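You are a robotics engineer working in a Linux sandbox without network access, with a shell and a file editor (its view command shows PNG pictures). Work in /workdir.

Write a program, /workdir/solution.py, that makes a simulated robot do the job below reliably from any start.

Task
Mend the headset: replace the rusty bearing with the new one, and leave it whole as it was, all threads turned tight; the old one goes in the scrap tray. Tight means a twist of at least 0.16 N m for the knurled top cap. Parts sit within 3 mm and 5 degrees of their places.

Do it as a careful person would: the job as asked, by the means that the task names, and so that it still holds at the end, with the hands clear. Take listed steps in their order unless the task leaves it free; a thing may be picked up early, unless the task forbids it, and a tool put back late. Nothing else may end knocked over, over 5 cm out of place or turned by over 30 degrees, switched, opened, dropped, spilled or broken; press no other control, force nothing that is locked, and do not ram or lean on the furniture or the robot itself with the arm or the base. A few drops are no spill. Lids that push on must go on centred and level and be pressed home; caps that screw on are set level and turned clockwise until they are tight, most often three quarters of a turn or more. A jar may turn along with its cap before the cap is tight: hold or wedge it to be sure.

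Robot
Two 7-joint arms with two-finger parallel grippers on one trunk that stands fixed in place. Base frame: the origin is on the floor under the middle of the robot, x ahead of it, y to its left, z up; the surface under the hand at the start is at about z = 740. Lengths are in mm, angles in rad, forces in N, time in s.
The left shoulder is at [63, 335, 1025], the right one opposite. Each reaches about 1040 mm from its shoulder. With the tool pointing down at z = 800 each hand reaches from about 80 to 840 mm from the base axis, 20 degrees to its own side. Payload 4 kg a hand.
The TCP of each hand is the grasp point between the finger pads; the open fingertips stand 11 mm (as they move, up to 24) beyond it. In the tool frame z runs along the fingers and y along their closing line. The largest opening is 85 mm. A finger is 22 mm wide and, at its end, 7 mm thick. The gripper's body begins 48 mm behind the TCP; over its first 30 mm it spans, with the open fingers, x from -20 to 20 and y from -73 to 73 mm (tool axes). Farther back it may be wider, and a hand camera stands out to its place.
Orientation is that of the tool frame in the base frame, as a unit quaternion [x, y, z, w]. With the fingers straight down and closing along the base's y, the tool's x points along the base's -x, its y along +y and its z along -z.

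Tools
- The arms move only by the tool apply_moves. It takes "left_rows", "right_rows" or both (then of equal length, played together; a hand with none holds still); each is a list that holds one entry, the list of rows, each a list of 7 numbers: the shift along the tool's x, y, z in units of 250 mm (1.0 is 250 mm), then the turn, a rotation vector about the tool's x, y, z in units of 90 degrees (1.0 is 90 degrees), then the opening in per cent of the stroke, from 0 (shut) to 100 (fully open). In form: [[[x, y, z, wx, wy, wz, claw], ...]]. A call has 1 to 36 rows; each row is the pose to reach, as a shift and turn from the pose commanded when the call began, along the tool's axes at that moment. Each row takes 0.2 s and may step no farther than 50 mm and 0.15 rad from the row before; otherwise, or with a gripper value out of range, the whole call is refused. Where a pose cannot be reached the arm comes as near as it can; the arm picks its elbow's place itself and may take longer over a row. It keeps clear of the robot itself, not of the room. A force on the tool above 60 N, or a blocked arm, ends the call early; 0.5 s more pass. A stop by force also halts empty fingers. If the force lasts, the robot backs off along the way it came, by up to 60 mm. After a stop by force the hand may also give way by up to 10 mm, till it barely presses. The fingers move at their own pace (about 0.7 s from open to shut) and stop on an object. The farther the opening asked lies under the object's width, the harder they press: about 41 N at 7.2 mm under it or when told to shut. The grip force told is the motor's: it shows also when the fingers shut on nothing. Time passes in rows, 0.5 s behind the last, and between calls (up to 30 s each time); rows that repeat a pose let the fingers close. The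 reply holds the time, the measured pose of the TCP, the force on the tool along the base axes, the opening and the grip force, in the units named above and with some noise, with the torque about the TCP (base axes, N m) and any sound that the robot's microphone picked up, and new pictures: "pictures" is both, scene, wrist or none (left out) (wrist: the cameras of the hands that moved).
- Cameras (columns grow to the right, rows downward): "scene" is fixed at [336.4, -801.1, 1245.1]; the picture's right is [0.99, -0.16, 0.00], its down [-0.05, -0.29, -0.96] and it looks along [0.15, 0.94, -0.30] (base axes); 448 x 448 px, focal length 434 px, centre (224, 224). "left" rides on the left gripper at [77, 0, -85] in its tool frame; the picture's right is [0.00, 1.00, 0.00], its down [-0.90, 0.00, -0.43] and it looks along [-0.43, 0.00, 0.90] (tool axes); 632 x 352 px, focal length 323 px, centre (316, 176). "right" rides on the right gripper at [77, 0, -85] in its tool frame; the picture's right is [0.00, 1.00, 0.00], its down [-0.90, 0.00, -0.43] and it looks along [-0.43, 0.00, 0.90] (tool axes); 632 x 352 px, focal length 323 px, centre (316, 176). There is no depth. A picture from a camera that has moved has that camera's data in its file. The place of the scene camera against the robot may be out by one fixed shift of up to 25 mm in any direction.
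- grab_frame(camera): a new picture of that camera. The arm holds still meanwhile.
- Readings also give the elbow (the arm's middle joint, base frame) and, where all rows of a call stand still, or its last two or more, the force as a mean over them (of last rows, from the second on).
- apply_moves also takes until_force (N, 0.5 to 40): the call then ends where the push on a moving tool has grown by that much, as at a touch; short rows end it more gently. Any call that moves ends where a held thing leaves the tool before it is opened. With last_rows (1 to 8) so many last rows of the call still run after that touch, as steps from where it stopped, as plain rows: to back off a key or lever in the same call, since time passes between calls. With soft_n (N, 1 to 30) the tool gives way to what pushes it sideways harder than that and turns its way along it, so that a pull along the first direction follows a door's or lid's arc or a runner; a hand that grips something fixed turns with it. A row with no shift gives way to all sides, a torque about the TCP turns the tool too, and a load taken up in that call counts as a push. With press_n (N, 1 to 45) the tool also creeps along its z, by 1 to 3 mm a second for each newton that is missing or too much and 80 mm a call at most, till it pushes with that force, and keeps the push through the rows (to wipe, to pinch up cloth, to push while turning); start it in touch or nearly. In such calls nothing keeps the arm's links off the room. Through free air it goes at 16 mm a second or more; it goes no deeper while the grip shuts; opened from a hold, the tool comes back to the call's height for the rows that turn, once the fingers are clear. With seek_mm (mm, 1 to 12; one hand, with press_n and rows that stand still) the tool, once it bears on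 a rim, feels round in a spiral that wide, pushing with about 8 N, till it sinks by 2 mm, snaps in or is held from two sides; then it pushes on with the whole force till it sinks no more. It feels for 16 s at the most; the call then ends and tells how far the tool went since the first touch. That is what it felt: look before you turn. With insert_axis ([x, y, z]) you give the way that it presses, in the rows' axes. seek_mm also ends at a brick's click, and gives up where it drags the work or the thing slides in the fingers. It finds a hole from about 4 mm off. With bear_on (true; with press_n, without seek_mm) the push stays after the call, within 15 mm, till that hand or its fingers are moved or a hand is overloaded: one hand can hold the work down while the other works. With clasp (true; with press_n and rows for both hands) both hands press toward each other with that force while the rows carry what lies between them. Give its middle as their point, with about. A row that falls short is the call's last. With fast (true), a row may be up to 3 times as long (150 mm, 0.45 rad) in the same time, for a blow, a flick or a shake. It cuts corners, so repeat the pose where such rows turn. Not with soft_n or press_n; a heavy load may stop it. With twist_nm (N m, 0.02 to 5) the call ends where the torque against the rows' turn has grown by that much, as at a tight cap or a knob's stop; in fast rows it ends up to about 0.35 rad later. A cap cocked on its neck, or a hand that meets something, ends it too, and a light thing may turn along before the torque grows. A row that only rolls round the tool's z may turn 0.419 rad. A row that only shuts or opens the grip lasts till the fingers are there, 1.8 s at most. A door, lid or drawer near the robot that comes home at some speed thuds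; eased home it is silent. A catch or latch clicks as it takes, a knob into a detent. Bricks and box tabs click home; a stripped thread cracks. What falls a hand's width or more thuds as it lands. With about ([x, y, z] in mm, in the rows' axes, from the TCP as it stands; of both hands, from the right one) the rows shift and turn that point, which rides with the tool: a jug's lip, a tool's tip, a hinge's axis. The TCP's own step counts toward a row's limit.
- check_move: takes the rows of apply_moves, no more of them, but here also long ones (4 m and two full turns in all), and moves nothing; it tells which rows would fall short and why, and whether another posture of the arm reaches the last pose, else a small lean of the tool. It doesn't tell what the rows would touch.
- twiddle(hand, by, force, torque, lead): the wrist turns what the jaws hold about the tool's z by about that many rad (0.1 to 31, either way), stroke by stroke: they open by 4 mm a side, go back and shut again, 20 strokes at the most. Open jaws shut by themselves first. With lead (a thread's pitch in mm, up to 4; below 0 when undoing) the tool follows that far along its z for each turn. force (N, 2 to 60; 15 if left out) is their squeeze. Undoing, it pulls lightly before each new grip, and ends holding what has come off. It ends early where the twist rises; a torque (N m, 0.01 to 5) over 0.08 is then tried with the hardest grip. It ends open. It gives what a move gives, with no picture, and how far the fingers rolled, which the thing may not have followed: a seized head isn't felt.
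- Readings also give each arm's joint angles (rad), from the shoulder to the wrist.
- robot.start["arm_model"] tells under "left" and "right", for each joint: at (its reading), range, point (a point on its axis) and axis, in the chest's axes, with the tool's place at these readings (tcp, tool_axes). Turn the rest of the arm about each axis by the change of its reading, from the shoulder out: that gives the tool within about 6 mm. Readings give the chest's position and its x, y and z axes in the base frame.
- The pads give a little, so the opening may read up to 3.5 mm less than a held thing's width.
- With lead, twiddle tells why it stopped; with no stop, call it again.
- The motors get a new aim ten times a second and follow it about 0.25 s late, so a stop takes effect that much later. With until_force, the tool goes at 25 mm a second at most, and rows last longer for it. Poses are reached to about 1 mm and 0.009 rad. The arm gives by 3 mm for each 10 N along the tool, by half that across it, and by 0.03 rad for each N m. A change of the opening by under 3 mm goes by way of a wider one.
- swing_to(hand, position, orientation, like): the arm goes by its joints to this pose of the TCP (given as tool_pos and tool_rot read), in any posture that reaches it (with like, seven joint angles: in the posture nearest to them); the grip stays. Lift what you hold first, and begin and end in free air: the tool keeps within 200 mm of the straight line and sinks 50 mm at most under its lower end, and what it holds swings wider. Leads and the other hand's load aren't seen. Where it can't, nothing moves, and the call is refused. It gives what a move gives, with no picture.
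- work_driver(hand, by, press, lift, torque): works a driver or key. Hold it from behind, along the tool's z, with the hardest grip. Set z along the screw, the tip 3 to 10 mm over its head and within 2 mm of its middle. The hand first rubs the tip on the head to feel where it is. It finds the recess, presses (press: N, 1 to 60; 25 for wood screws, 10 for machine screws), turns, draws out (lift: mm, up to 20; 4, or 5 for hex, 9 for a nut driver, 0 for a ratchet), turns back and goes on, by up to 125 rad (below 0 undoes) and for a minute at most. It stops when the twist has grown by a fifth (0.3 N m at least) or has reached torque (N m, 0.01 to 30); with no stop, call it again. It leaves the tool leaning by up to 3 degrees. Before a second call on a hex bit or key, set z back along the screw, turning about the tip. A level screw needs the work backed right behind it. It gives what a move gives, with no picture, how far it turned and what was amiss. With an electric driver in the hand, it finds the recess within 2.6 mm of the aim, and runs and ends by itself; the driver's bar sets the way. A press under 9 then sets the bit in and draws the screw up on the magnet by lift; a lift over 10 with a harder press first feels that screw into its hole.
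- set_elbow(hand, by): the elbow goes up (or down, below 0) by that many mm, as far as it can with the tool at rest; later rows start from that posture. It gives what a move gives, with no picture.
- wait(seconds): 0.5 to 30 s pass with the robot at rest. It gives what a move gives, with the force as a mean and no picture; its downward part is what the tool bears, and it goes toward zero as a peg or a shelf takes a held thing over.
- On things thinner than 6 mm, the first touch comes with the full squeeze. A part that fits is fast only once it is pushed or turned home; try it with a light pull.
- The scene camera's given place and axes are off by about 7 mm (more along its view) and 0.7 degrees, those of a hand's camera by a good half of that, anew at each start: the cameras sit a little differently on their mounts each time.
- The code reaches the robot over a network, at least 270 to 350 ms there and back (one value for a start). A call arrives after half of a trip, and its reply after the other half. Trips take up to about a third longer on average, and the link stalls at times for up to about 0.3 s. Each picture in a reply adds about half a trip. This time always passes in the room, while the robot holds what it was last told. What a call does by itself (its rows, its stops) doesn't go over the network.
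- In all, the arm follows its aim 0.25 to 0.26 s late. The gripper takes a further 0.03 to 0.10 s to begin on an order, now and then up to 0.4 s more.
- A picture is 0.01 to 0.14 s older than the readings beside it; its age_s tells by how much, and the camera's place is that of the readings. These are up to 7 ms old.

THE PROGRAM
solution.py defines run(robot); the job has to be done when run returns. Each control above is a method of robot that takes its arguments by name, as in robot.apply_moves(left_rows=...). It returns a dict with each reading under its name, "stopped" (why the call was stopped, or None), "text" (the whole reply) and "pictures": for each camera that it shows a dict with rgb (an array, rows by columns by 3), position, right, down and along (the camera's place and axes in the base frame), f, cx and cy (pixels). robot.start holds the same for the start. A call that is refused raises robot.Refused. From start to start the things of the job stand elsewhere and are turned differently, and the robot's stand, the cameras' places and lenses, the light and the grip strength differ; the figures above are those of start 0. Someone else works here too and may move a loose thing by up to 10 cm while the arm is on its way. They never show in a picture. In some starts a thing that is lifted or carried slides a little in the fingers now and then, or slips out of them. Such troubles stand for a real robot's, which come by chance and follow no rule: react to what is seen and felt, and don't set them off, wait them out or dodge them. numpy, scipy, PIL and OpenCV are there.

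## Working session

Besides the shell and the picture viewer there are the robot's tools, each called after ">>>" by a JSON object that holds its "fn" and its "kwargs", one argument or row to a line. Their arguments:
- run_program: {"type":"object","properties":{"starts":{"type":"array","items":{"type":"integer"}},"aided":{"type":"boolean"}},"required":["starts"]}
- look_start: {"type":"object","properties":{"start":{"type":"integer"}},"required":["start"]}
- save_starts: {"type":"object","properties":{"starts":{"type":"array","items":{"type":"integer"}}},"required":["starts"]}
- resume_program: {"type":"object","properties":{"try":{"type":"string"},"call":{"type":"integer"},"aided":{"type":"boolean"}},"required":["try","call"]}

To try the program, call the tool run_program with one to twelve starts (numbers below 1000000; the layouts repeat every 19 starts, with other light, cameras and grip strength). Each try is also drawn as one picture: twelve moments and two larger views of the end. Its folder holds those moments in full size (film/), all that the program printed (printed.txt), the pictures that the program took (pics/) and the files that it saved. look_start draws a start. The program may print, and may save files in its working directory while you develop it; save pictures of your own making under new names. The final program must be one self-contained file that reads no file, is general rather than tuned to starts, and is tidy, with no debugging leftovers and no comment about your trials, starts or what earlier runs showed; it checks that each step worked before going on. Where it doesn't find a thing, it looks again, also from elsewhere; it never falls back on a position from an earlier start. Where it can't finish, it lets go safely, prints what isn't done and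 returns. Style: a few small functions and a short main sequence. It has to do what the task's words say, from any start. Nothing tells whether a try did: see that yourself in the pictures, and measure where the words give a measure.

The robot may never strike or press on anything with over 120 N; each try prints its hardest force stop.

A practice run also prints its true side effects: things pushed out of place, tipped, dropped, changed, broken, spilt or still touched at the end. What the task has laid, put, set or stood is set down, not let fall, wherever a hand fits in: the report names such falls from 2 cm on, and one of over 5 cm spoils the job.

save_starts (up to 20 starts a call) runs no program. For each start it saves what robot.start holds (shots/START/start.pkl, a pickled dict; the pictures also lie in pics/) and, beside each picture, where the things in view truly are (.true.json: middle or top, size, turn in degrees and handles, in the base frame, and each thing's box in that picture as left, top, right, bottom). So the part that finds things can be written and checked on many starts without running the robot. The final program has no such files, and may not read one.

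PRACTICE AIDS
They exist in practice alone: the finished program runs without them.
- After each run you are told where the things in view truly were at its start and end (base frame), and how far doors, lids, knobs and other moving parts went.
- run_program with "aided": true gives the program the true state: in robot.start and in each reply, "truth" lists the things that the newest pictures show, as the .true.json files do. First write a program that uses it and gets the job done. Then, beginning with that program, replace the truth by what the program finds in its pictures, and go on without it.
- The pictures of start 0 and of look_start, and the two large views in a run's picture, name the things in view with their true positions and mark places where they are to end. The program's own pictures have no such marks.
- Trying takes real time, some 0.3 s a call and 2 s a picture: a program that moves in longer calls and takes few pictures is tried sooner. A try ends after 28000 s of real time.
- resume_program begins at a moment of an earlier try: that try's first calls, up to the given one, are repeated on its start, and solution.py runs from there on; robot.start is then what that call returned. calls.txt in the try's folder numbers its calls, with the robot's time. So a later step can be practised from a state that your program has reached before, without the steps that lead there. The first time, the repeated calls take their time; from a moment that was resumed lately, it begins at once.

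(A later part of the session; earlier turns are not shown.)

```bash
cd /workdir; ls; ls dev runs | head -100; cat dev/build.sh; wc dev/main.py; sed -n 1,420p dev/main.py
```

```text
__pycache__
dev
ds
mont.py
pics
runs
shots
solution.py
start0
summ.py
view
dev:
a.py
base.py
build.sh
cam.py
collect.py
dump.py
lg.py
m.py
main.py
motion.py
mounts.pkl
pa.py
pb.py
pc.py
pd.py
t1.py
t10.py
t11.py
t12.py
t13.py
t14.py
t2.py
t3.py
t4.py
t5.py
t6.py
t7.py
t8.py
t9.py
u1.py
u2.py
u3.py
u4.py
u5.py
u6.py
v1.py
v2.py
vis.py
wrap.py

runs:
002_start8
003_start8
004_start8
005_start8
006_start8
007_start8
008_start0
008_start1
008_start2
008_start8
009_start0
009_start3
009_start4
009_start5
009_start6
009_start8
010_start0
010_start3
010_start5
011_start0
011_start3
011_start5
012_start4
012_start6
012_start7
013_start4
013_start6
013_start7
014_start4
015_start1
015_start7
016_start4
017_start4
018_start10
018_start15
018_start5
019_start10
019_start15
020_start4
020_start6
021_start0
021_start3
021_start5
022_start3
cat /workdir/dev/main.py $1 /workdir/dev/wrap.py > /workdir/solution.py; python3 -m py_compile /workdir/solution.py
  958  5715 46923 dev/main.py
"""Swap the rusty bearing of a scooter headset, guided by the right hand's camera and by touch.

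Lengths are in mm and angles in degrees. Heights count from the top of the kit's mat.
The pose of a part is (x, y, z, tilt about x, tilt about y) of the middle of its underside;
that of a hand is (x, y, z, yaw, lean about the closing line).
"""
import itertools
from dataclasses import dataclass, field

import cv2
import numpy as np
from scipy.optimize import least_squares
from scipy.spatial.transform import Rotation as Rot

BENCH, TRAY_FLOOR, PEDESTAL, HOLDER_TOP, STEERER_TOP = -12, 4, 10, 14, 276
LOW, HIGH = 70, 320                # heights at which the hand travels
YAW = -20                          # of the working hand, clear of the wrist's stop
STEM, THREAD = 10, 4               # lengths of the cap's stem, and of the part of it that screws in
FEELER = 32.5                      # opening at which the fingertips pass the steerer, but not the parts on it
TIGHT = 0.16                       # N m

# In the kit's frame: the steerer is the origin, and the deck runs along y.
HOLDER_BEARING = -128.8            # direction in which the cap's holder stands
LANE, FRONT = (-145, 0), (-15, -165)  # where the hand goes up and down, and where it passes round the fork
SPOTS = [(-150, -210), (-180, 120), (-115, 120), (-180, 185), (-200, -50), (-205, 30), (-80, -205)]
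LOOKOUTS = [(-150, 0, 240, YAW, 0), (-190, 180, 210, YAW, 0), (-170, -170, 210, YAW, 0), (-150, 90, 90, YAW, -25),
            (-150, 280, 90, YAW, -25), (10, -130, 200, -270, 0), (-150, 280, 150, -290, 0), (-80, -100, HIGH, YAW, -20),
            (-120, -150, 250, -120, 0), (-150, 130, HIGH, YAW, -20)]
# The steerer, the down tube, the deck, its prop, and the bench beyond the mat: x, y from, y to, radius, bottom, top.
OBSTACLES = [(0, 0, 0, 25, 0, 295), (0, 0, 70, 25, 100, 215), (0, 70, 140, 25, 50, 165), (0, 150, 560, 54, 48, 95),
             (0, 440, 440, 55, 0, 50), (170, -100, 560, 60, 0, 200)]
SHOE = (0, 0, 0, 32, 0, 12)        # under the fork

# Balls round the hand, in the tool's frame: x, y, z, radius.
HAND = np.array([(0, s * y, z, r) for s in (-1, 1) for y, z, r in ((30, 12, 11), (38, -15, 14), (48, -50, 22))]
                + [(0, 0, -z, 42) for z in (100, 150, 200, 250, 300)] + [(-38, 0, -90, 24), (77, 0, -90, 22)]
                + [(58, y, -141, 22) for y in (-25, 25)])
SHOULDER, ARM, WRIST = (62, -335, 1025), 725, 310  # the right arm's reach, and how far its wrist is behind the TCP

# Ranges of hue, saturation and brightness (that of the mat is 1).
COLOURS = dict(wood=(20, 45, 0.3, 0.7, 0.8, 3), red=(-12, 9, 0.5, 1, 0.7, 4), teal=(150, 195, 0.4, 1, 0.3, 4),
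               orange=(10, 27, 0.62, 1, 0.9, 4), gold=(29, 52, 0.56, 1, 0.8, 4), blue=(205, 238, 0.35, 1, 0.4, 4),
               brown=(5, 30, 0.25, 0.7, 0.25, 1.25), black=(-30, 330, 0, 0.45, 0, 0.62),
               steel=(-30, 330, 0, 0.36, 0, 9), light=(-30, 330, 0, 0.3, 1.15, 9))

WHOLE, NEAR, FAR = 0, 1, -1        # the half of a circle that shows, as seen from the camera


class Stuck(Exception):
    """A step that could not be done."""


@dataclass
class Shape:
    colour: str
    face: tuple                    # radius and height of a circle that has the colour
    edges: list                    # radius, height and visible half of each sharp circle


@dataclass(eq=False)
class Part:
    name: str
    width: float
    height: float
    seat: float                    # height of its underside in the headset
    bite: float                    # how far below its top the fingertips can reach there
    shape: Shape
    reverse: Shape = None          # its looks upside down, where those differ
    pose: np.ndarray = None        # where it is known to lie, off the steerer
    flipped: bool = False
    missed: list = field(default_factory=list)  # grasps that did not get it

    @property
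    def top(self):
        return self.seat + self.height

    @property
    def looks(self):
        return self.flipped and self.reverse or self.shape


def tube(colour, outer, inner, height):
    return Shape(colour, ((outer + inner) / 2, height),
                 [(outer, height - 0.5, FAR), (outer, 0.5, NEAR), (inner, height - 0.5, NEAR), (inner, 0.5, FAR)])


HOLDER = Shape('wood', (9.5, 14), [(13, 14, WHOLE), (5.85, 12.5, WHOLE)])
STEERER = Shape('steel', (9, 0), [(13.5, -0.5, WHOLE), (3.7, -0.5, WHOLE)])
CAP = Shape('light', (12, 13), [(17.6, 13, WHOLE)])
CLAMP = Shape('teal', (17.2, 22), [(18.95, 21.5, FAR), (14.65, 20.25, WHOLE), (14, 1.75, FAR)])
COVER = Shape('black', (19, 8), [(22.8, 0, NEAR), (22.5, 6.8, FAR), (14.7, 10, NEAR), (14.4, 5.2, FAR)])
COVER_REVERSE = Shape('black', (19, 8), [(22.5, 4.2, NEAR), (22.8, 11, FAR), (14.4, 5.8, NEAR), (14.7, 1, FAR)])
BEARING = Shape('steel', (17.6, 7), [(18.85, 7, WHOLE), (16.5, 7, WHOLE), (14.85, 6.5, NEAR), (20.2, 6.5, FAR)])


def vec(*values):
    return np.array(values, float)


def wrap(angle, middle=0.0):
    return (angle - middle + 180) % 360 - 180 + middle


def heading(way):
    return np.degrees(np.arctan2(way[1], way[0]))


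def towards(angle):
    return vec(np.cos(np.radians(angle)), np.sin(np.radians(angle)))


def apart(a, b):
    """Distance on the level between points or poses."""
    return np.linalg.norm(a[..., :2] - b[..., :2], axis=-1)


def near(point, radius):
    return lambda poses: apart(poses, point) < radius


def raised(pose, z):
    return np.r_[pose[:2], max(pose[2], z), pose[3:]]


def tilt_of(poses):
    tilts = np.asarray(poses)[..., 3:]
    return Rot.from_rotvec(np.concatenate([tilts, 0 * tilts[..., :1]], -1), degrees=True)


# ---------------------------------------------------------------- seeing

class View:
    """A picture of the hand camera, with the camera's true mount allowed for."""

    def __init__(self, picture, floor, mount):
        self.picture, self.floor = picture, floor
        self.centre = vec(picture['cx'], picture['cy'])
        self.rgb = np.asarray(picture['rgb'], np.float32)
        self.slopes, self.masks = {}, {}
        soft = cv2.GaussianBlur(self.rgb, (0, 0), 0.7)
        bright = soft.max(2)
        grey = soft[(soft.min(2) > 0.75 * bright) & (bright > 55) & (bright < 135)]
        self.hsv = cv2.cvtColor(soft / (np.median(grey, 0) if len(grey) else np.float32(90)), cv2.COLOR_RGB2HSV)
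        self.hsv[..., 0] = wrap(self.hsv[..., 0], 150)
        self.remount(mount)

    def remount(self, mount):
        axes = np.array([self.picture[k] for k in ('right', 'down', 'along')], float).T
        self.origin = vec(*self.picture['position']) - (0, 0, self.floor) + axes @ mount[:3]
        self.axes = axes @ Rot.from_rotvec(mount[3:], degrees=True).as_matrix()

    def project(self, points):
        d = (points - self.origin) @ self.axes
        return d[..., :2] / np.maximum(d[..., 2:], 1) * self.picture['f'] + self.centre

    def on_level(self, pixels, z):
        rays = np.c_[(pixels - self.centre) / self.picture['f'], np.ones(len(pixels))] @ self.axes.T
        return self.origin + rays * (z - self.origin[2]) / np.minimum(rays[:, 2:], -0.05)

    def mask(self, colour):
        if colour not in self.masks:
            low, high = np.reshape(COLOURS[colour], (3, 2)).T
            self.masks[colour] = np.all((self.hsv >= low) & (self.hsv <= high), 2).astype(np.float32)
        return self.masks[colour]

    def slope(self, blur):
        if blur not in self.slopes:
            soft = cv2.GaussianBlur(np.sqrt(self.rgb + 4), (0, 0), blur)
            self.slopes[blur] = [cv2.Sobel(soft, cv2.CV_32F, dx, 1 - dx) * blur / 8 for dx in (1, 0)]
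        return self.slopes[blur]

    def blob(self, colour, z):
        """The largest patch of a colour, as points at height z."""
        count, labels, stats, _ = cv2.connectedComponentsWithStats(self.mask(colour).astype(np.uint8))
        if count < 2:
            return np.zeros((0, 3))
        return self.on_level(np.argwhere(labels == 1 + stats[1:, 4].argmax())[:, ::-1] + 0.5, z)


def sample(image, pixels):
    pixels = (pixels - 0.5).astype(np.float32)
    return np.concatenate([cv2.remap(image, pixels[i:i + 30000], None, cv2.INTER_LINEAR)
                           for i in range(0, len(pixels), 30000)])


def circles(sizes, poses, count):
    """Points, outward and forward directions of circles (radius, height) on a part at each pose."""
    out = np.tile(np.c_[towards(np.arange(count) * 360 / count).T, np.zeros(count)], (len(sizes), 1))
    radius, height = np.repeat([size[:2] for size in sizes], count, 0).T
    turn = tilt_of(poses).as_matrix().transpose(0, 2, 1)
    points = out * radius[:, None] + np.outer(height, (0, 0, 1))
    return points @ turn + poses[:, None, :3], out @ turn, np.cross((0, 0, 1), out) @ turn


def colour_score(view, shape, poses):
    return sample(view.mask(shape.colour), view.project(circles([shape.face], poses, 16)[0])).mean(1)


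def edge_score(view, shape, poses, blur, count=48):
    """How well the picture's edges follow the shape's circles, from 0 to 1, for each pose."""
    points, out, forward = circles(shape.edges, poses, count)
    pixels = view.project(points)
    way = view.project(points + 0.1 * forward) - pixels
    way /= np.linalg.norm(way, axis=-1, keepdims=True) + 1e-9
    gx, gy = (sample(slope, pixels) for slope in view.slope(blur))
    across = np.linalg.norm(gx * way[..., 1:] - gy * way[..., :1], axis=-1)
    along = np.linalg.norm(gx * way[..., :1] + gy * way[..., 1:], axis=-1)
    edge = np.maximum(across - along, 0)
    side = np.repeat([e[2] for e in shape.edges], count)
    facing = np.sum(out * (view.origin - points), -1) / np.linalg.norm(view.origin - points, axis=-1)
    weight = np.where(side == WHOLE, 1, np.clip(side * facing * 10 + 0.1, 0, 1))
    return np.sum(weight * edge / (edge + 0.6), 1) / np.sum(weight, 1)


def refine(views, shape, pose, free):
    """Climb to the best pose along the free directions. Gives the pose and its score."""
    steps, size = np.array(list(itertools.product((0, -1, 1), repeat=len(free)))) @ np.array(free, float), 0.5
    for _ in range(60):
        scores = np.mean([edge_score(view, shape, pose + size * steps, 1.0) for view in views], 0)
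        pose = pose + size * steps[scores.argmax()]
        size /= 1 if scores.argmax() else 2
        if size < 0.05:
            break
    return pose, scores.max() * np.mean([colour_score(view, shape, pose[None])[0] for view in views]) ** 0.5


def shortlist(views, shape, poses, blur, count, keep):
    colour = colour_score(views[-1], shape, poses) if len(poses) else np.zeros(0)
    poses, weight = poses[colour > 0.3], colour[colour > 0.3] ** 0.5
    scores = [sum(edge_score(view, shape, poses[i:i + 2000], blur, count) for view in views)
              for i in range(0, len(poses), 2000)]
    return poses[np.argsort(-np.concatenate([[], *scores]) * weight)[:keep]]


def best_fit(views, shape, poses, free=np.eye(5)[:2], rises=(0,)):
    """The best pose that can be climbed to from any of many, raised along the line of sight, and its score."""
    poses = shortlist(views[-1:], shape, poses, 2.0, 14, 400)
    sight = np.c_[poses[:, :3] - views[-1].origin, 0 * poses[:, 3:]]
    poses = shortlist(views, shape, np.concatenate([poses + rise * sight / sight[:, 2:3] for rise in rises]), 1.0, 36, 4)
    return max((refine(views, shape, pose, free) for pose in poses), key=score_of, default=(None, 0.0))


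def places(view, z, where):
    """Points at a height, two pixels apart, within a region."""
    rows, columns = view.rgb.shape[:2]
    points = view.on_level(np.mgrid[0:columns:2, 0:rows:2].reshape(2, -1).T, z)
    return points[where(points)]


def detect(view, shape, rest, where):
    """The best pose of a shape within a region, and its score. Its rest is a height and two tilts."""
    points = places(view, rest[0], where)
    return best_fit([view], shape, np.c_[points, np.tile(rest[1:], (len(points), 1))])


def triangulate(views, shape, where):
    """The best pose of a shape that lies or leans in any way, and its score."""
    tilts = np.array([(0, 0)] + [tilt * towards(way) for tilt in (18, 35, 85) for way in range(0, 360, 24)])
    points = places(views[-1], 5, where)
    poses = np.c_[np.repeat(points, len(tilts), 0), np.tile(tilts, (len(points), 1))]
    pose, score = best_fit(views, shape, poses, np.diag((1, 1, 1, 3, 3)), np.arange(-18, 20, 1.5))
    if pose is None or np.linalg.norm(pose[3:]) > 9:
        return pose, score
    pose, score = refine(views, shape, pose * (1, 1, 1, 0, 0), np.eye(5)[:3])
    rest = min((BENCH, 0, TRAY_FLOOR, PEDESTAL, HOLDER_TOP), key=lambda z: abs(z - pose[2]))
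    return vec(*pose[:2], rest if abs(rest - pose[2]) < 2.5 else pose[2], 0, 0), score


def score_of(found):
    return found[1]


def lug_heading(view, pose):
    """Direction in which the clamp's two lugs point."""
    angles = np.arange(0, 360, 0.5)
    points = circles([(r, h) for r in (25, 27, 29) for h in (14, 17, 20)], pose[None], len(angles))[0]
    teal = sample(view.mask('teal'), view.project(points)).reshape(-1, len(angles)).mean(0)
    rough = angles[np.argmax([teal[abs(wrap(angles - a)) < 20].sum() for a in angles])]
    close = abs(wrap(angles - rough)) < 35
    return rough + np.average(wrap(angles - rough)[close], weights=teal[close] + 1e-9)


def spot_tray(view):
    red = view.blob('red', 15)
    if len(red) < 500:
        return None
    middle, sides, _ = cv2.minAreaRect(red[:, :2].astype(np.float32))
    return vec(*middle) if 75 < min(sides) < 125 and 100 < max(sides) < 160 else None


# ---------------------------------------------------------------- moving

def attitude(yaw, lean=0.0):
    return Rot.from_euler('ZY', (yaw, 180 + lean), degrees=True)


def backed(pose, distance):
    """A hand's pose, drawn back along the fingers."""
    return np.r_[pose[:3] - attitude(*pose[3:]).apply((0, 0, distance)), pose[3:]]


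def reach(gap):
    """How far the fingertips stand beyond the TCP at an opening."""
    return np.sqrt(57.15 ** 2 - (gap / 2 - 5) ** 2) - 32.8


class Hand:
    """One arm, moved through poses in the base frame, with its gripper rolled by a fixed angle."""

    def __init__(self, robot, side, roll=0.0):
        self.robot, self.side = robot, side
        self.roll = Rot.from_euler('z', roll, degrees=True)
        self.floor = 740.0 - BENCH
        self.mount = np.zeros(6)
        self.goal = vec(0, 0, 0, roll, 0)
        self.resync(robot.start)

    def read(self, reply):
        self.reply, self.stopped = reply, reply['stopped']
        self.pos = vec(*reply[self.side + '_tool_pos']) - (0, 0, self.floor)
        self.rot = Rot.from_quat(reply[self.side + '_tool_rot'])
        self.opening = reply[self.side + '_opening']

    def resync(self, reply, gap=None):
        """Take the measured pose for the commanded one."""
        self.read(reply)
        _, across, along = (self.rot * self.roll.inv()).as_matrix().T
        yaw = wrap(heading(across) - 90, self.goal[3])
        self.goal = vec(*self.pos, yaw, heading((-along[2], -along[:2] @ towards(yaw))))
        self.aim, self.aim_rot, self.gain = self.pos, self.rot, 0.9
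        self.gap = self.opening if gap is None else gap

    def send(self, poses, **options):
        back, turns = self.aim_rot.inv(), [attitude(*p[3:]) * self.roll for p in poses]
        rows = [[*back.apply(p[:3] - self.aim) / 250, *(back * turn).as_rotvec(degrees=True) / 90,
                 min(self.gap / 0.85, 100)] for p, turn in zip(poses, turns)]
        self.read(self.robot.apply_moves(**{self.side + '_rows': [np.array(rows).tolist()]}, **options))
        self.goal, off = poses[-1], (turns[-1].inv() * self.rot).as_rotvec()
        if self.stopped or np.linalg.norm(self.pos - self.goal[:3]) > 6 or np.linalg.norm(off) > 0.07:
            self.resync(self.reply, self.gap)
            return False
        self.aim = self.goal[:3] + self.gain * (self.pos - self.goal[:3])
        self.aim_rot, self.gain = turns[-1] * Rot.from_rotvec(self.gain * off), 0.35
        return True

    def move(self, *poses, gap=None, step=40.0, hold=0, pictures='none', **options):
        """Go straight through poses, which keep what they leave out. Tells whether the hand got there."""
        self.gap = self.gap if gap is None else gap
        path = [self.goal]
        for pose, size in zip(poses, np.broadcast_to(step, len(poses))):
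            pose = np.r_[pose, path[-1][len(pose):]]
            way = pose - path[-1]
            count = np.ceil(max(np.linalg.norm(way[:3]) / size, np.linalg.norm(way[3:]) / 7.6) - 0.01)
            path += list(np.linspace(path[-1], pose, int(count) + 1)[1:])
        path, shortfalls = (path[1:] or path) + [path[-1]] * hold, 0
        while path:
            now = list(itertools.takewhile(lambda p: abs(p[3] - self.goal[3]) < 140, path[:36]))
            if not self.send(now, pictures='none' if path[len(now):] else pictures, **options):
                shortfalls += 1
                rest = np.array(path[np.linalg.norm(np.array(now) - self.goal, axis=1).argmin():])
                if self.stopped or shortfalls > 2 or np.any(np.abs(rest[0] - self.goal) > (25, 25, 25, 5, 5)):
                    return False
                path = list(rest)
            else:
                path = path[len(now):]
        return True

    def shift(self, way, **options):
        return self.move(self.goal[:3] + way, **options)

    def settle(self, pose):
        """Come at a pose from above till the hand is right there."""
        for _ in range(4):
            if apart(self.pos, pose) < 0.9 and abs(self.pos[2] - pose[2]) < 0.4:
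                return
            self.move(raised(pose, pose[2] + 2), pose)

    def grip(self, gap, **options):
        self.move(gap=gap, hold=2, **options)

    def holds(self, part):
        return self.gap < part.width - 5 and abs(self.opening - part.width) < 2.5

    def view(self):
        if self.side not in (self.reply.get('pictures') or {}):
            self.read(self.robot.apply_moves(
                **{self.side + '_rows': [[[0, 0, 0, 0, 0, 0, min(self.gap / 0.85, 100)]]]}, pictures='wrist'))
        return View(self.reply['pictures'][self.side], self.floor, self.mount)


# ---------------------------------------------------------------- the job

class Job:
    def __init__(self, robot):
        self.robot, self.hand, self.helper = robot, Hand(robot, 'right'), Hand(robot, 'left', roll=-90)
        self.cap = Part('top cap', 36, 13, 278, 12, CAP)
        self.clamp = Part('clamp', 38.5, 22, 256, 24, CLAMP)
        self.orange = Part('orange spacer', 35.5, 10, 246, 9.6, tube('orange', 17.9, 14.9, 10))
        self.gold = Part('gold spacer', 35.5, 10, 236, 9.6, tube('gold', 17.9, 14.9, 10))
        self.cover = Part('dust cover', 44.5, 11, 225, 16, COVER, COVER_REVERSE)
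        self.ring = Part('compression ring', 35.5, 5, 224, 4.6, tube('blue', 17.9, 14.8, 5))
        self.rusty = Part('rusty bearing', 40, 7, 217, 4.6, tube('brown', 20.3, 14.9, 7))
        self.new = Part('new bearing', 40, 7, 217, 4.6, BEARING)
        self.stack = [self.ring, self.cover, self.gold, self.orange, self.clamp]
        self.parts = [self.rusty, self.new, *self.stack, self.cap]
        self.axis = self.holder = self.tray = None
        self.yaw = 0.0                 # of the kit
        self.spots = list(SPOTS)
        self.lugs = self.lugs_home = 90.0  # where the clamp's lugs point, and where they did at first
        self.lugs_held = 180.0         # the same against the hand's yaw
        self.middle = 0.0              # of the fingers, along the tool's y
        self.held = np.zeros(3)        # underside of the held part, in the tool's frame
        self.held_tilt = 0.0           # about the closing line

    # ---- getting about

    def in_kit(self, x, y):
        return self.axis + x * towards(self.yaw) + y * towards(self.yaw + 90)

    def kit_xy(self, points):
```

```bash
cd /workdir; sed -n 420,958p dev/main.py
```

```text
    def kit_xy(self, points):
        return (points[..., :2] - self.axis) @ np.array([towards(self.yaw), towards(self.yaw + 90)]).T

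    def over(self, xy, z, yaw=YAW):
        """The hand's pose that has the middle of its fingers over a point."""
        return vec(*(xy[:2] - self.middle * towards(yaw + 90)), z, yaw, 0)

    def clearance(self, pose, obstacles=OBSTACLES):
        """Room between obstacles and the hand at a pose."""
        balls = attitude(*pose[3:]).apply(HAND[:, :3]) + pose[:3]
        (x, y), z = self.kit_xy(balls).T, balls[:, 2]
        return min((np.hypot(np.maximum(np.hypot(x - x0, y - np.clip(y, y0, y1)) - radius, 0), z - np.clip(z, bottom, top))
                    - HAND[:, 3]).min() for x0, y0, y1, radius, bottom, top in obstacles)

    def awkwardness(self, pose):
        """How unfit a pose is: near the frame, out of reach, leaning, or turned far."""
        wrist = backed(pose, WRIST)[:3] + (0, 0, self.hand.floor)
        return (3 * max(15 - self.clearance(pose), 0) + 3 * max(np.linalg.norm(wrist - SHOULDER) - ARM, 0)
                + abs(pose[4]) / 3 + abs(pose[3] - YAW) / 100 + 30 * (abs(pose[3] + 160) > 155))

    def detour(self, start, goal):
        """The plainest way round the frame that has room."""
        def way(*vias):
            poses = [vec(*self.in_kit(*via), max(start[2], goal[2]), goal[3], 0) for via in vias]
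            return [start, *(np.r_[pose[:3], start[3], 0] for pose in poses[:1]), *poses, goal]

        def room(poses):
            return min(20, *(self.clearance(p) for a, b in zip(poses, poses[1:]) for p in np.linspace(a, b, 15)))
        return max((way(), way(LANE), way(FRONT), way(LANE, FRONT), way(FRONT, LANE)), key=room)

    def route(self, start, goal):
        """The way between two poses: over the frame when high, round it when low, and up or down in the lane."""
        if apart(start, goal) < 8 and np.abs(start - goal)[3:].max() < 5:
            return []
        if start[2] < goal[2]:
            return self.route(goal, start)[::-1]
        if goal[2] > HIGH - 30:
            return [raised(start, HIGH), raised(goal, HIGH)]
        start, goal = raised(start, LOW), raised(goal, LOW)
        if start[2] < HIGH - 30:
            return self.detour(start, goal)
        lane = vec(*self.in_kit(*LANE), goal[2], goal[3], 0)
        return [raised(start, HIGH), raised(lane, HIGH), *self.detour(lane, goal)]

    def travel(self, goal, **options):
        """Go to a pose, and feel the way over the last stretch if that ends close by the frame."""
        route = self.route(self.hand.goal, goal)
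        if len(route) > 1 and goal[2] < HIGH - 30 and self.clearance(goal) < 12:
            return (self.hand.move(*route[:-1], gap=options.get('gap'))
                    and self.hand.move(goal, until_force=8, **options))
        return self.hand.move(*route, goal, **options)

    def look_from(self, pose, gap=None):
        self.travel(pose, gap=gap, hold=1, pictures='wrist')
        return self.hand.view()

    # ---- finding the kit

    def survey(self):
        self.stow_helper()
        self.holder = self.look_for('holder', self.spot_holder)
        self.set_axis(self.look_for('top cap', self.spot_cap))
        self.tray = self.look_for('scrap tray', spot_tray)
        self.calibrate()
        self.locate(self.new)
        self.sight_cap()

    def stow_helper(self):
        self.helper.move(raised(self.helper.goal, HIGH), vec(430, 590, 450, 20, 0))

    def look_for(self, name, finder):
        """Look from where the hand is, and then from high over the bench, till the finder gives something."""
        found = finder(self.hand.view())
        for x, y in itertools.product((450, 330), (-60, -240, 140)):
            if found is None:
                self.hand.move(raised(self.hand.goal, HIGH), vec(x, y, 430, 0, 0), hold=1, pictures='wrist')
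                found = finder(self.hand.view())
        if found is None:
            raise Stuck(f'the {name} is not to be seen')
        return found

    def spot_holder(self, view):
        pose, score = detect(view, HOLDER, (0, 0, 0), near(view.origin, 700))
        return pose if score > 0.45 else None

    def spot_cap(self, view):
        teal = view.blob('teal', self.clamp.top - 8)
        if len(teal) < 60 or abs(apart(teal.mean(0), self.holder) - 167) > 50:
            return None
        pose, score = detect(view, CAP, (self.cap.seat, 0, 0), near(teal.mean(0), 35))
        return pose if score > 0.35 else None

    def set_axis(self, pose):
        self.axis = pose[:2]
        self.yaw = wrap(heading(self.holder[:2] - self.axis) - HOLDER_BEARING)

    def calibrate(self):
        """Find the camera's true mount from views of the holder, and the mat's height by touching that."""
        hand, views = self.hand, []
        self.travel(self.over(self.holder, 110))
        for x, y, z, yaw in [(0, 0, 110, 0), (45, -15, 165, 0), (-60, -35, 125, 0), (20, 30, 85, 0), (0, 0, 65, 0),
                             (0, 0, 65, -90), (-45, -15, 145, -90), (-40, -30, 145, -180), (0, 0, 65, -180)]:
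            hand.move(self.over(self.holder[:2] + self.in_kit(x, y) - self.axis, z, YAW + yaw), hold=2, pictures='wrist')
            view = hand.view()
            pose, score = detect(view, HOLDER, (0, 0, 0), near(self.holder, 30))
            if score > 0.45:
                views.append((view, view.project(pose[:3] + (0, 0, HOLDER_TOP))))
        if len(views) < 6:
            raise Stuck('the camera could not be calibrated')
        self.solve_mount(views)
        hand.move(self.over(self.holder, 65), gap=14)
        if hand.move(self.over(self.holder, 46), self.over(self.holder, 22), step=(5, 1.5), until_force=3):
            raise Stuck('the holder was not felt')
        hand.floor = self.helper.floor = hand.floor + hand.pos[2] - reach(14) - HOLDER_TOP
        hand.resync(hand.reply)
        self.helper.resync(hand.reply)
        self.solve_mount(views)

    def solve_mount(self, views):
        def errors(x):
            for view, _ in views:
                view.floor = self.hand.floor
                view.remount(x[:6])
            seen = [view.project(vec(*x[6:], HOLDER_TOP)) - pixel for view, pixel in views]
            return np.r_[np.ravel(seen) / 0.3, x[:3] / 8, x[3:6] / 0.6]
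        best = least_squares(errors, np.r_[self.hand.mount, self.holder[:2]], loss='soft_l1').x
        self.hand.mount, self.holder = best[:6], best[6:]

    def sight_cap(self):
        """Measure the steerer's axis on the cap, from two sides, and how the clamp is turned."""
        for _ in range(3):
            views = [self.look_from(self.over(self.axis, HIGH, yaw), gap=60) for yaw in (YAW, -90)]
            seen = [detect(view, CAP, (self.cap.seat, 0, 0), near(self.axis, 25)) for view in views]
            if min(score for _, score in seen) > 0.35 and apart(seen[0][0], seen[1][0]) < 1.5:
                self.set_axis((seen[0][0] + seen[1][0]) / 2)
                self.lugs = self.lugs_home = lug_heading(views[1], vec(*self.axis, self.clamp.seat, 0, 0))
                return
            self.set_axis(self.look_for('top cap', self.spot_cap))
        raise Stuck('the top cap could not be measured')

    def follow_kit(self, view):
        """See that the steerer stands where it did, and go by its new place if not. Tells whether it has moved."""
        tops = [(STEERER, STEERER_TOP), (CAP, self.cap.seat), (CAP, self.cap.seat + THREAD)]
        for radius in (2, 110):
            pose, score = max((detect(view, shape, (z, 0, 0), near(self.axis, radius)) for shape, z in tops),
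                              key=score_of)
            if score > (0.3 if radius == 2 else 0.55):
                way = pose[:2] - self.axis
                if np.linalg.norm(way) < 3:
                    return False
                self.axis, self.holder = self.axis + way, self.holder + way
                return True
        return False

    # ---- finding a loose part

    def neighbours(self, part):
        """Places of the other things that are known to lie about."""
        return [p.pose[:2] for p in self.parts if p.pose is not None and p is not part]

    def note_pose(self, part, view, pose):
        part.pose = pose
        if part is self.clamp:
            self.lugs = lug_heading(view, pose)

    def confirm(self, part, view):
        """Tells whether the part lies as it is thought to, and corrects its place."""
        pose, score = detect(view, part.looks, part.pose[2:], near(part.pose, 6))
        if score > 0.42:
            self.note_pose(part, view, pose)
        return score > 0.42

    def locate(self, part):
        """Bring the hand before a loose part and see how it lies, looking round for it if need be."""
        if part.pose is not None:
            if not part.missed and self.confirm(part, self.look_from(self.approach(part), gap=part.width + 14)):
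                return
            if self.examine(part, part.pose):
                return
        wrong = []
        for x, y, *pose in LOOKOUTS:
            view = self.look_from(vec(*self.in_kit(x, y), *pose), gap=85)
            for _ in range(2):
                guess = self.guess(part, view, wrong)
                if guess is None:
                    break
                if self.examine(part, guess):
                    return
                wrong.append(guess)
        raise Stuck(f'the {part.name} is not to be seen')

    def guess(self, part, view, wrong):
        """The likeliest place of a part in a picture taken from afar."""
        def where(poses):
            x, y = self.kit_xy(poses).T
            free = [apart(poses, place) > 18 for place in self.neighbours(part) + wrong + [self.axis]]
            return np.all(free + [abs(x + 60) < 230, abs(y - 125) < 525, apart(poses, view.origin) < 400], 0)
        pose, score = detect(view, part.shape, (0, 0, 0), where)
        return pose if score > 0.25 else None

    def vantage(self, place):
        """Two poses side by side from which the camera has a free view of a place."""
        def pair(yaw, back):
            return [self.over(place[:2] - back * towards(yaw) + side * towards(yaw + 90), 100, yaw) for side in (-50, 50)]

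        def cost(poses):
            below_camera = [np.r_[pose[:2] - 50 * towards(pose[3]), 60, pose[3:]] for pose in poses]
            return sum(map(self.awkwardness, poses + below_camera)) + apart(poses[0], place) / 100
        return min((pair(yaw, back) for yaw in YAW - 45 * np.arange(7) for back in (0, 45, 80)), key=cost)

    def examine(self, part, guess):
        """Look closely at a place, from two sides. Tells whether the part is there, and notes how it lies."""
        views = [self.look_from(pose, gap=85) for pose in self.vantage(guess)]

        def where(poses):
            return np.all([apart(poses, guess) < 25] + [apart(poses, place) > 8 for place in self.neighbours(part)], 0)
        pose, score, shape = max(((*triangulate(views, shape, where), shape)
                                  for shape in (part.shape, part.reverse) if shape), key=score_of)
        if score < 0.4:
            part.pose = None
            return False
        part.flipped = pose[2] < STEM - 3 and not pose[3:].any() if part is self.cap else shape is part.reverse
        self.note_pose(part, views[-1], pose)
        return True

    # ---- in the hand

    def note_hold(self, part, pose):
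        """Note how a part that has just been gripped at a pose sits in the fingers."""
        hand = self.hand
        self.held = hand.rot.inv().apply(pose[:3] - hand.pos)
        self.held[1], self.held_tilt = self.middle, pose[3:] @ towards(hand.goal[3] + 90) - hand.goal[4]
        if part is self.clamp:
            self.lugs_held = self.lugs - hand.goal[3]
        part.pose, part.missed = None, []

    def close_on(self, part, pose):
        self.hand.grip(part.width - 10)
        if self.hand.holds(part):
            self.note_hold(part, pose)
        return self.hand.holds(part)

    def held_at(self):
        return self.hand.pos + self.hand.rot.apply(self.held)

    def check_hold(self, part):
        """See where the part sits in the fingers: at the noted depth, unless it has plainly slid."""
        hand = self.hand
        view, (x, y, z) = hand.view(), np.c_[hand.rot.as_matrix().T, np.zeros((3, 2))]
        noted = np.r_[self.held_at(), (hand.goal[4] + self.held_tilt) * towards(hand.goal[3] + 90)]
        grid = noted + np.mgrid[-6:6:0.8, -0.8:0.9:0.8, -14:6:1.0].reshape(3, -1).T @ np.array([x, y, z])
        pose, score = best_fit([view], part.looks, grid, [x, y, np.r_[noted[:3] - view.origin, 0, 0] / 70])
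        if score < 0.3:
            return
        if abs((pose - noted) @ z) < 1.7:
            pose, _ = refine([view], part.looks, pose + (pose - noted) @ z * (0.7 * x - z), [x, y])
        self.held = hand.rot.inv().apply(pose[:3] - hand.pos)
        if part is self.clamp:
            self.lugs_held = lug_heading(view, pose) - hand.goal[3]

    def carrying(self, part, xy, z):
        """The hand's pose that has the held part upright, with its underside at a point."""
        yaw = wrap(self.lugs_home - self.lugs_held, -155) if part is self.clamp else YAW
        turn = (yaw, np.clip(-self.held_tilt, -36, 36))
        return vec(*(vec(*xy[:2], z) - attitude(*turn).apply(self.held)), *turn)

    def turn_over(self, part):
        """Pass an upside-down part to the left hand, face to face, which sets it down right way up."""
        hand, helper, rest = self.hand, self.helper, self.free_spot(part, (-170, 45))
        self.travel(vec(self.axis[0] - 160, -20, 210, -90, 0))
        if hand.move(vec(*hand.goal[:4], 90), hold=1, pictures='wrist') and hand.holds(part):
            self.check_hold(part)
            taking = vec(*self.held_at() + (0, reach(part.width) - part.height - 1, 0), 90, 90)
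            helper.move(taking + (0, 110, 150, 0, -60), taking + (0, 40, 0, 0, 0), gap=part.width + 18)
            helper.move(taking, step=5, until_force=6)
            helper.grip(part.width - 10)
            (hand if helper.holds(part) else helper).grip(part.width + 18)
            hand.shift((0, -60, 0), step=15)
        hand.move(self.over(self.in_kit(-150, -200), 220))
        hand.resync(self.robot.set_elbow(hand='right', by=300), hand.gap)
        if helper.holds(part):
            helper.move(vec(*rest, 200, 90, 0), vec(*rest, 55))
            helper.move(vec(*rest, 15), step=2.5, until_force=3)
            if helper.holds(part):
                part.pose = vec(*rest, STEM * (part is self.cap), 0, 0)
            helper.grip(part.width + 14)
            part.flipped = False
        self.stow_helper()

    # ---- on the bench

    def grasp_for(self, part):
        """The hand's pose to grip a loose part in: clear of all else, and as upright as may be."""
        if np.linalg.norm(part.pose[3:]) > 8:
            yaws = heading(part.pose[3:]) + vec(-90, 90)
        else:
            yaws = self.lugs + vec(180, 0) if part is self.clamp else YAW - 45 * np.arange(7)
        things = [SHOE] + [(x, y, y, 21, 0, 20) for x, y in self.kit_xy(np.array(self.neighbours(part) + [self.holder]))
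                           if apart(vec(x, y), self.kit_xy(part.pose)) > 15]

        def pose_at(yaw, lean):
            middle = part.pose[:3] + tilt_of(part.pose).apply((0, 0, part.height / 2))
            z = min(part.pose[2], middle[2] - 3)
            slant = np.sin(np.radians(lean))
            tips = vec(*middle[:2] - 13 * slant * towards(yaw), z + 0.1 + 11 * abs(slant))
            tips[2] -= 0 if z < 5 else 3 if part is self.cap else 5
            return np.r_[tips - attitude(yaw, lean).apply((0, self.middle, reach(part.width))), yaw, lean]

        def cost(pose):
            missed = sum(np.abs(pose - other)[3:].max() < 10 for other in part.missed)
            crowded = max(4 - self.clearance(pose, things), 0) + max(15 - self.clearance(backed(pose, 50)), 0)
            return self.awkwardness(pose) + crowded + 12 * missed
        return min((pose_at(yaw, lean) for yaw in wrap(yaws, -160) for lean in (0, 15, -15, 28, -28, 40)), key=cost)

    def approach(self, part):
        return backed(self.grasp_for(part), 50)

    def pick_up(self, part):
        """Grip a part that lies loose. Tells whether it is held."""
        hand = self.hand
        self.locate(part)
        grasp = self.grasp_for(part)
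        self.travel(backed(grasp, 50), gap=part.width + 14)
        if hand.move(grasp, step=5, until_force=8):
            hand.settle(grasp)
        if not (np.linalg.norm(hand.pos - grasp[:3]) < 7 and self.close_on(part, part.pose)):
            part.missed.append(grasp)
            hand.grip(part.width + 14)
        hand.move(backed(hand.goal, 50), step=20)
        return hand.holds(part)

    def set_down(self, part, xy, z, aimed=False):
        """Lower the held part till it rests at about height z, and let go. Tells whether it lies there."""
        hand = self.hand
        hover = z + 15 + STEM * (part is self.cap) + abs(self.held_tilt) / 4
        self.travel(self.carrying(part, xy, hover), hold=1, pictures='wrist' if aimed else 'none')
        if aimed and hand.holds(part):
            self.check_hold(part)
        if hand.holds(part):
            hand.move(self.carrying(part, xy, hover - 4), self.carrying(part, xy, z - 14), step=(5, 3), until_force=3)
        if not hand.holds(part) or self.held_at()[2] > z + 11:
            return False
        part.pose = vec(*self.held_at()[:2], z, 0, 0)
        hand.grip(part.width + 12)
        hand.shift((0, 0, 50), hold=1, pictures='wrist')
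        return self.confirm(part, hand.view())

    def free_spot(self, part, *wishes):
        for spot in (self.in_kit(*s) for s in [*wishes, *self.spots]):
            if all(apart(spot, place) > 55 for place in self.neighbours(part)) and apart(spot, self.tray) > 110:
                return spot
        raise Stuck(f'there is no room for the {part.name}')

    def park(self, part):
        """Put the held part by: the cap in its holder, the cover on a spacer, where its rim can be gripped deep."""
        if part is self.cap:
            done = self.set_down(part, self.holder, HOLDER_TOP, aimed=True)
            self.middle = self.held[1] if done and not self.held_tilt else self.middle
            return done
        if part is self.cover and not part.flipped and not np.any(self.gold.pose[2:]):
            return self.set_down(part, self.gold.pose, 6, aimed=True)
        return self.set_down(part, self.free_spot(part), 0)

    def find_tray(self):
        self.look_from(self.over(self.tray - 45 * towards(self.yaw) - 105 * towards(self.yaw + 90), 170))
        self.tray = self.look_for('scrap tray', spot_tray)

    def scrap(self, part):
        """Lay the held part in the near half of the tray. Tells whether it is seen to lie there."""
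        place = self.tray + 20 * towards(heading(SHOULDER[:2] - self.tray))
        laid = self.set_down(part, place, TRAY_FLOOR)
        self.find_tray()
        return laid and apart(part.pose, self.tray) < 30

    # ---- at the steerer

    def feel_top(self, part):
        """Press on whatever is uppermost round the steerer, and give its height."""
        hand, yaw = self.hand, -90 if part is self.clamp else YAW
        view = self.look_from(self.over(self.axis, HIGH + 2, yaw), gap=FEELER)
        if self.follow_kit(view):
            view = self.look_from(self.over(self.axis, HIGH + 2, yaw))
        opening = hand.opening
        hand.move(self.over(self.axis, 210 + reach(FEELER), yaw), step=4, until_force=5)
        wedged = hand.opening > opening + 0.8
        top = hand.pos[2] - reach(FEELER) + 2.3 * wedged
        if part is self.clamp and top > part.top - 2.5:
            self.lugs = lug_heading(view, vec(*self.axis, top - part.height, 0, 0))
        return top

    def straddle(self, part, tips):
        """Open the fingers, which rest on the part, and lower them round it till their tips are at a height."""
        hand = self.hand
        yaw = wrap(self.lugs + 180, -160) if part is self.clamp else YAW
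        pose = self.over(self.axis, tips + reach(part.width), wrap(yaw + 180, -160) if abs(yaw + 160) > 150 else yaw)
        hand.shift((0, 0, 2), gap=part.width + 14, hold=2)
        hand.move(raised(pose, hand.goal[2]))
        if hand.move(pose, step=5, until_force=8):
            hand.settle(pose)

    def clear_steerer(self, part):
        self.hand.grip(part.width + 14)
        self.hand.move(raised(self.hand.goal, HIGH), step=20)

    def lift_off(self, part):
        return self.hand.move(raised(self.hand.goal, HIGH), step=5, until_force=20) and self.hand.holds(part)

    def take_off(self, part, top):
        """Lift a part, whose top has been felt at a height, off the steerer. Tells whether it is held."""
        top = part.top if top < part.top + 2.5 else top
        self.straddle(part, top - part.bite)
        part.flipped = False
        gripped = self.unscrew() if part is self.cap else self.close_on(part, vec(*self.axis, top - part.height, 0, 0))
        if gripped and self.lift_off(part):
            return True
        self.clear_steerer(part)
        return False

    def unscrew(self):
        """Undo the cap by a turn and a half at a time. Tells whether it has come off and is held."""
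        hand, cap = self.hand, self.cap
        for turns in range(5):
            reply = self.robot.twiddle(hand='right', by=-9.4, lead=-1.0, force=30)
            hand.resync(reply, gap=cap.width - 10)
            if hand.holds(cap):
                self.note_hold(cap, vec(*self.axis, hand.pos[2] - reach(cap.width) + 2, 0, 0))
                return True
            hand.move(self.over(self.axis, cap.top - cap.bite + reach(cap.width)), gap=cap.width + 14)
            hand.settle(hand.goal)
        return False

    def enter(self, part, rim):
        """Ease the held part past the top of the steerer, trying a little aside if it bears on that."""
        hand = self.hand
        depth = THREAD / 2 + 0.3 if part is self.cap else 5
        for aside in [(0, 0), (0.8, 0), (-0.8, 0), (0, 0.8), (0, -0.8), (0, 0), (1.8, 0), (-1.8, 0), (-3, 0), (3, 0)]:
            xy = self.axis + (attitude(hand.goal[3]).apply((*aside, 0)))[:2]
            hand.move(self.carrying(part, xy, rim + 3), self.carrying(part, xy, rim - depth - 4),
                      step=(5, 1.5), until_force=4)
            if not hand.holds(part):
                return False
            if self.held_at()[2] < rim - depth:
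                return True
            hand.shift((0, 0, 8), hold=1, pictures='wrist')
            self.check_hold(part)
        return False

    def put_on(self, part):
        """Thread the held part over the steerer, down to its seat. Tells whether it sits there."""
        hand = self.hand
        rim = STEERER_TOP + STEM * (part is self.cap)
        self.look_from(raised(self.carrying(part, self.axis, rim + 15), HIGH))
        if not hand.holds(part):
            return False
        self.check_hold(part)
        if not self.enter(part, rim):
            if hand.holds(part) and self.lift_off(part):
                self.park(part)
            return False
        hand.move(self.carrying(part, self.axis, part.seat - 3), step=1.5 if part is self.cap else 4,
                  until_force=4 if part is self.cap else 9)
        set_down = hand.holds(part)
        self.clear_steerer(part)
        seated = abs(self.feel_top(part) - part.top - THREAD * (part is self.cap)) < 2
        return set_down and seated and (part is not self.clamp or abs(wrap(self.lugs - self.lugs_home)) < 2.5)

    def take(self, part):
        """Get hold of a part: where it is known to lie, or on the steerer, or wherever it has fallen."""
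        if part.pose is None:
            top = self.feel_top(part)
            if top > part.top - 2.5:
                return self.take_off(part, top)
            self.clear_steerer(part)
        return self.pick_up(part)

    def bring(self, part, place):
        """Take a part from wherever it is and place it, starting over when it is lost or doesn't go."""
        for _ in range(16):
            if not (self.hand.holds(part) or self.take(part)):
                continue
            if abs(self.held_tilt) > 5 and (part.flipped or place == self.put_on):
                self.park(part)
            elif part.flipped:
                self.turn_over(part)
            elif place(part):
                return
        raise Stuck(f'the {part.name} could not be put in its place')

    def is_tight(self):
        """Twist the cap, which is between the fingers, and tell whether it stands the twist asked for."""
        hand = self.hand
        hand.grip(0)
        yaw = hand.goal[3]
        hand.move(hand.goal + (0, 0, 0, -30, 0), twist_nm=TIGHT * 1.25)
        return bool(hand.stopped) and hand.holds(self.cap) and yaw - hand.goal[3] < 20

    def tighten(self):
        """Screw the cap down till it is home and tight; one that has jammed on the way is put on anew."""
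        hand, cap, stopped = self.hand, self.cap, False
        for _ in range(12):
            top = self.feel_top(cap)
            home = abs(top - cap.top) < 1.3
            if top < cap.top - 2.5 or (stopped and not home):
                self.bring(cap, self.put_on)
                stopped = False
                continue
            self.straddle(cap, cap.seat + 2 if stopped else max(top - 11, cap.seat + 3))
            tight = stopped and self.is_tight()
            if not stopped:
                hand.resync(self.robot.twiddle(hand='right', by=9.4, lead=1.0, force=20, torque=TIGHT * 1.55))
            stopped = not stopped and bool(hand.stopped)
            self.clear_steerer(cap)
            if tight:
                return
        raise Stuck('the top cap could not be tightened')

    def withdraw(self):
        """Set down whatever is still held, and take the hand clear of the work."""
        for part in self.parts:
            if part.pose is None and self.hand.holds(part) and self.clearance(self.hand.goal) > 0:
                self.set_down(part, self.free_spot(part), 0)
        self.hand.grip(max(self.hand.gap, 60))
        self.hand.move(raised(self.hand.goal, HIGH + 80), step=20)


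def run(robot):
    job = Job(robot)
    steps = [('find the kit', job.survey, ())]
    steps += [(f'take off the {part.name}', job.bring, (part, job.park)) for part in [job.cap] + job.stack[::-1]]
    steps += [('find the scrap tray', job.find_tray, ()), ('scrap the rusty bearing', job.bring, (job.rusty, job.scrap))]
    steps += [(f'put on the {part.name}', job.bring, (part, job.put_on)) for part in [job.new] + job.stack + [job.cap]]
    steps += [('tighten the top cap', job.tighten, ())]
    for done, (_, step, arguments) in enumerate(steps):
        try:
            step(*arguments)
        except (Stuck, robot.Refused) as trouble:
            print(f'Stopped, as {trouble}. Not done:', ', '.join(name for name, *_ in steps[done:]))
            break
    job.withdraw()
```

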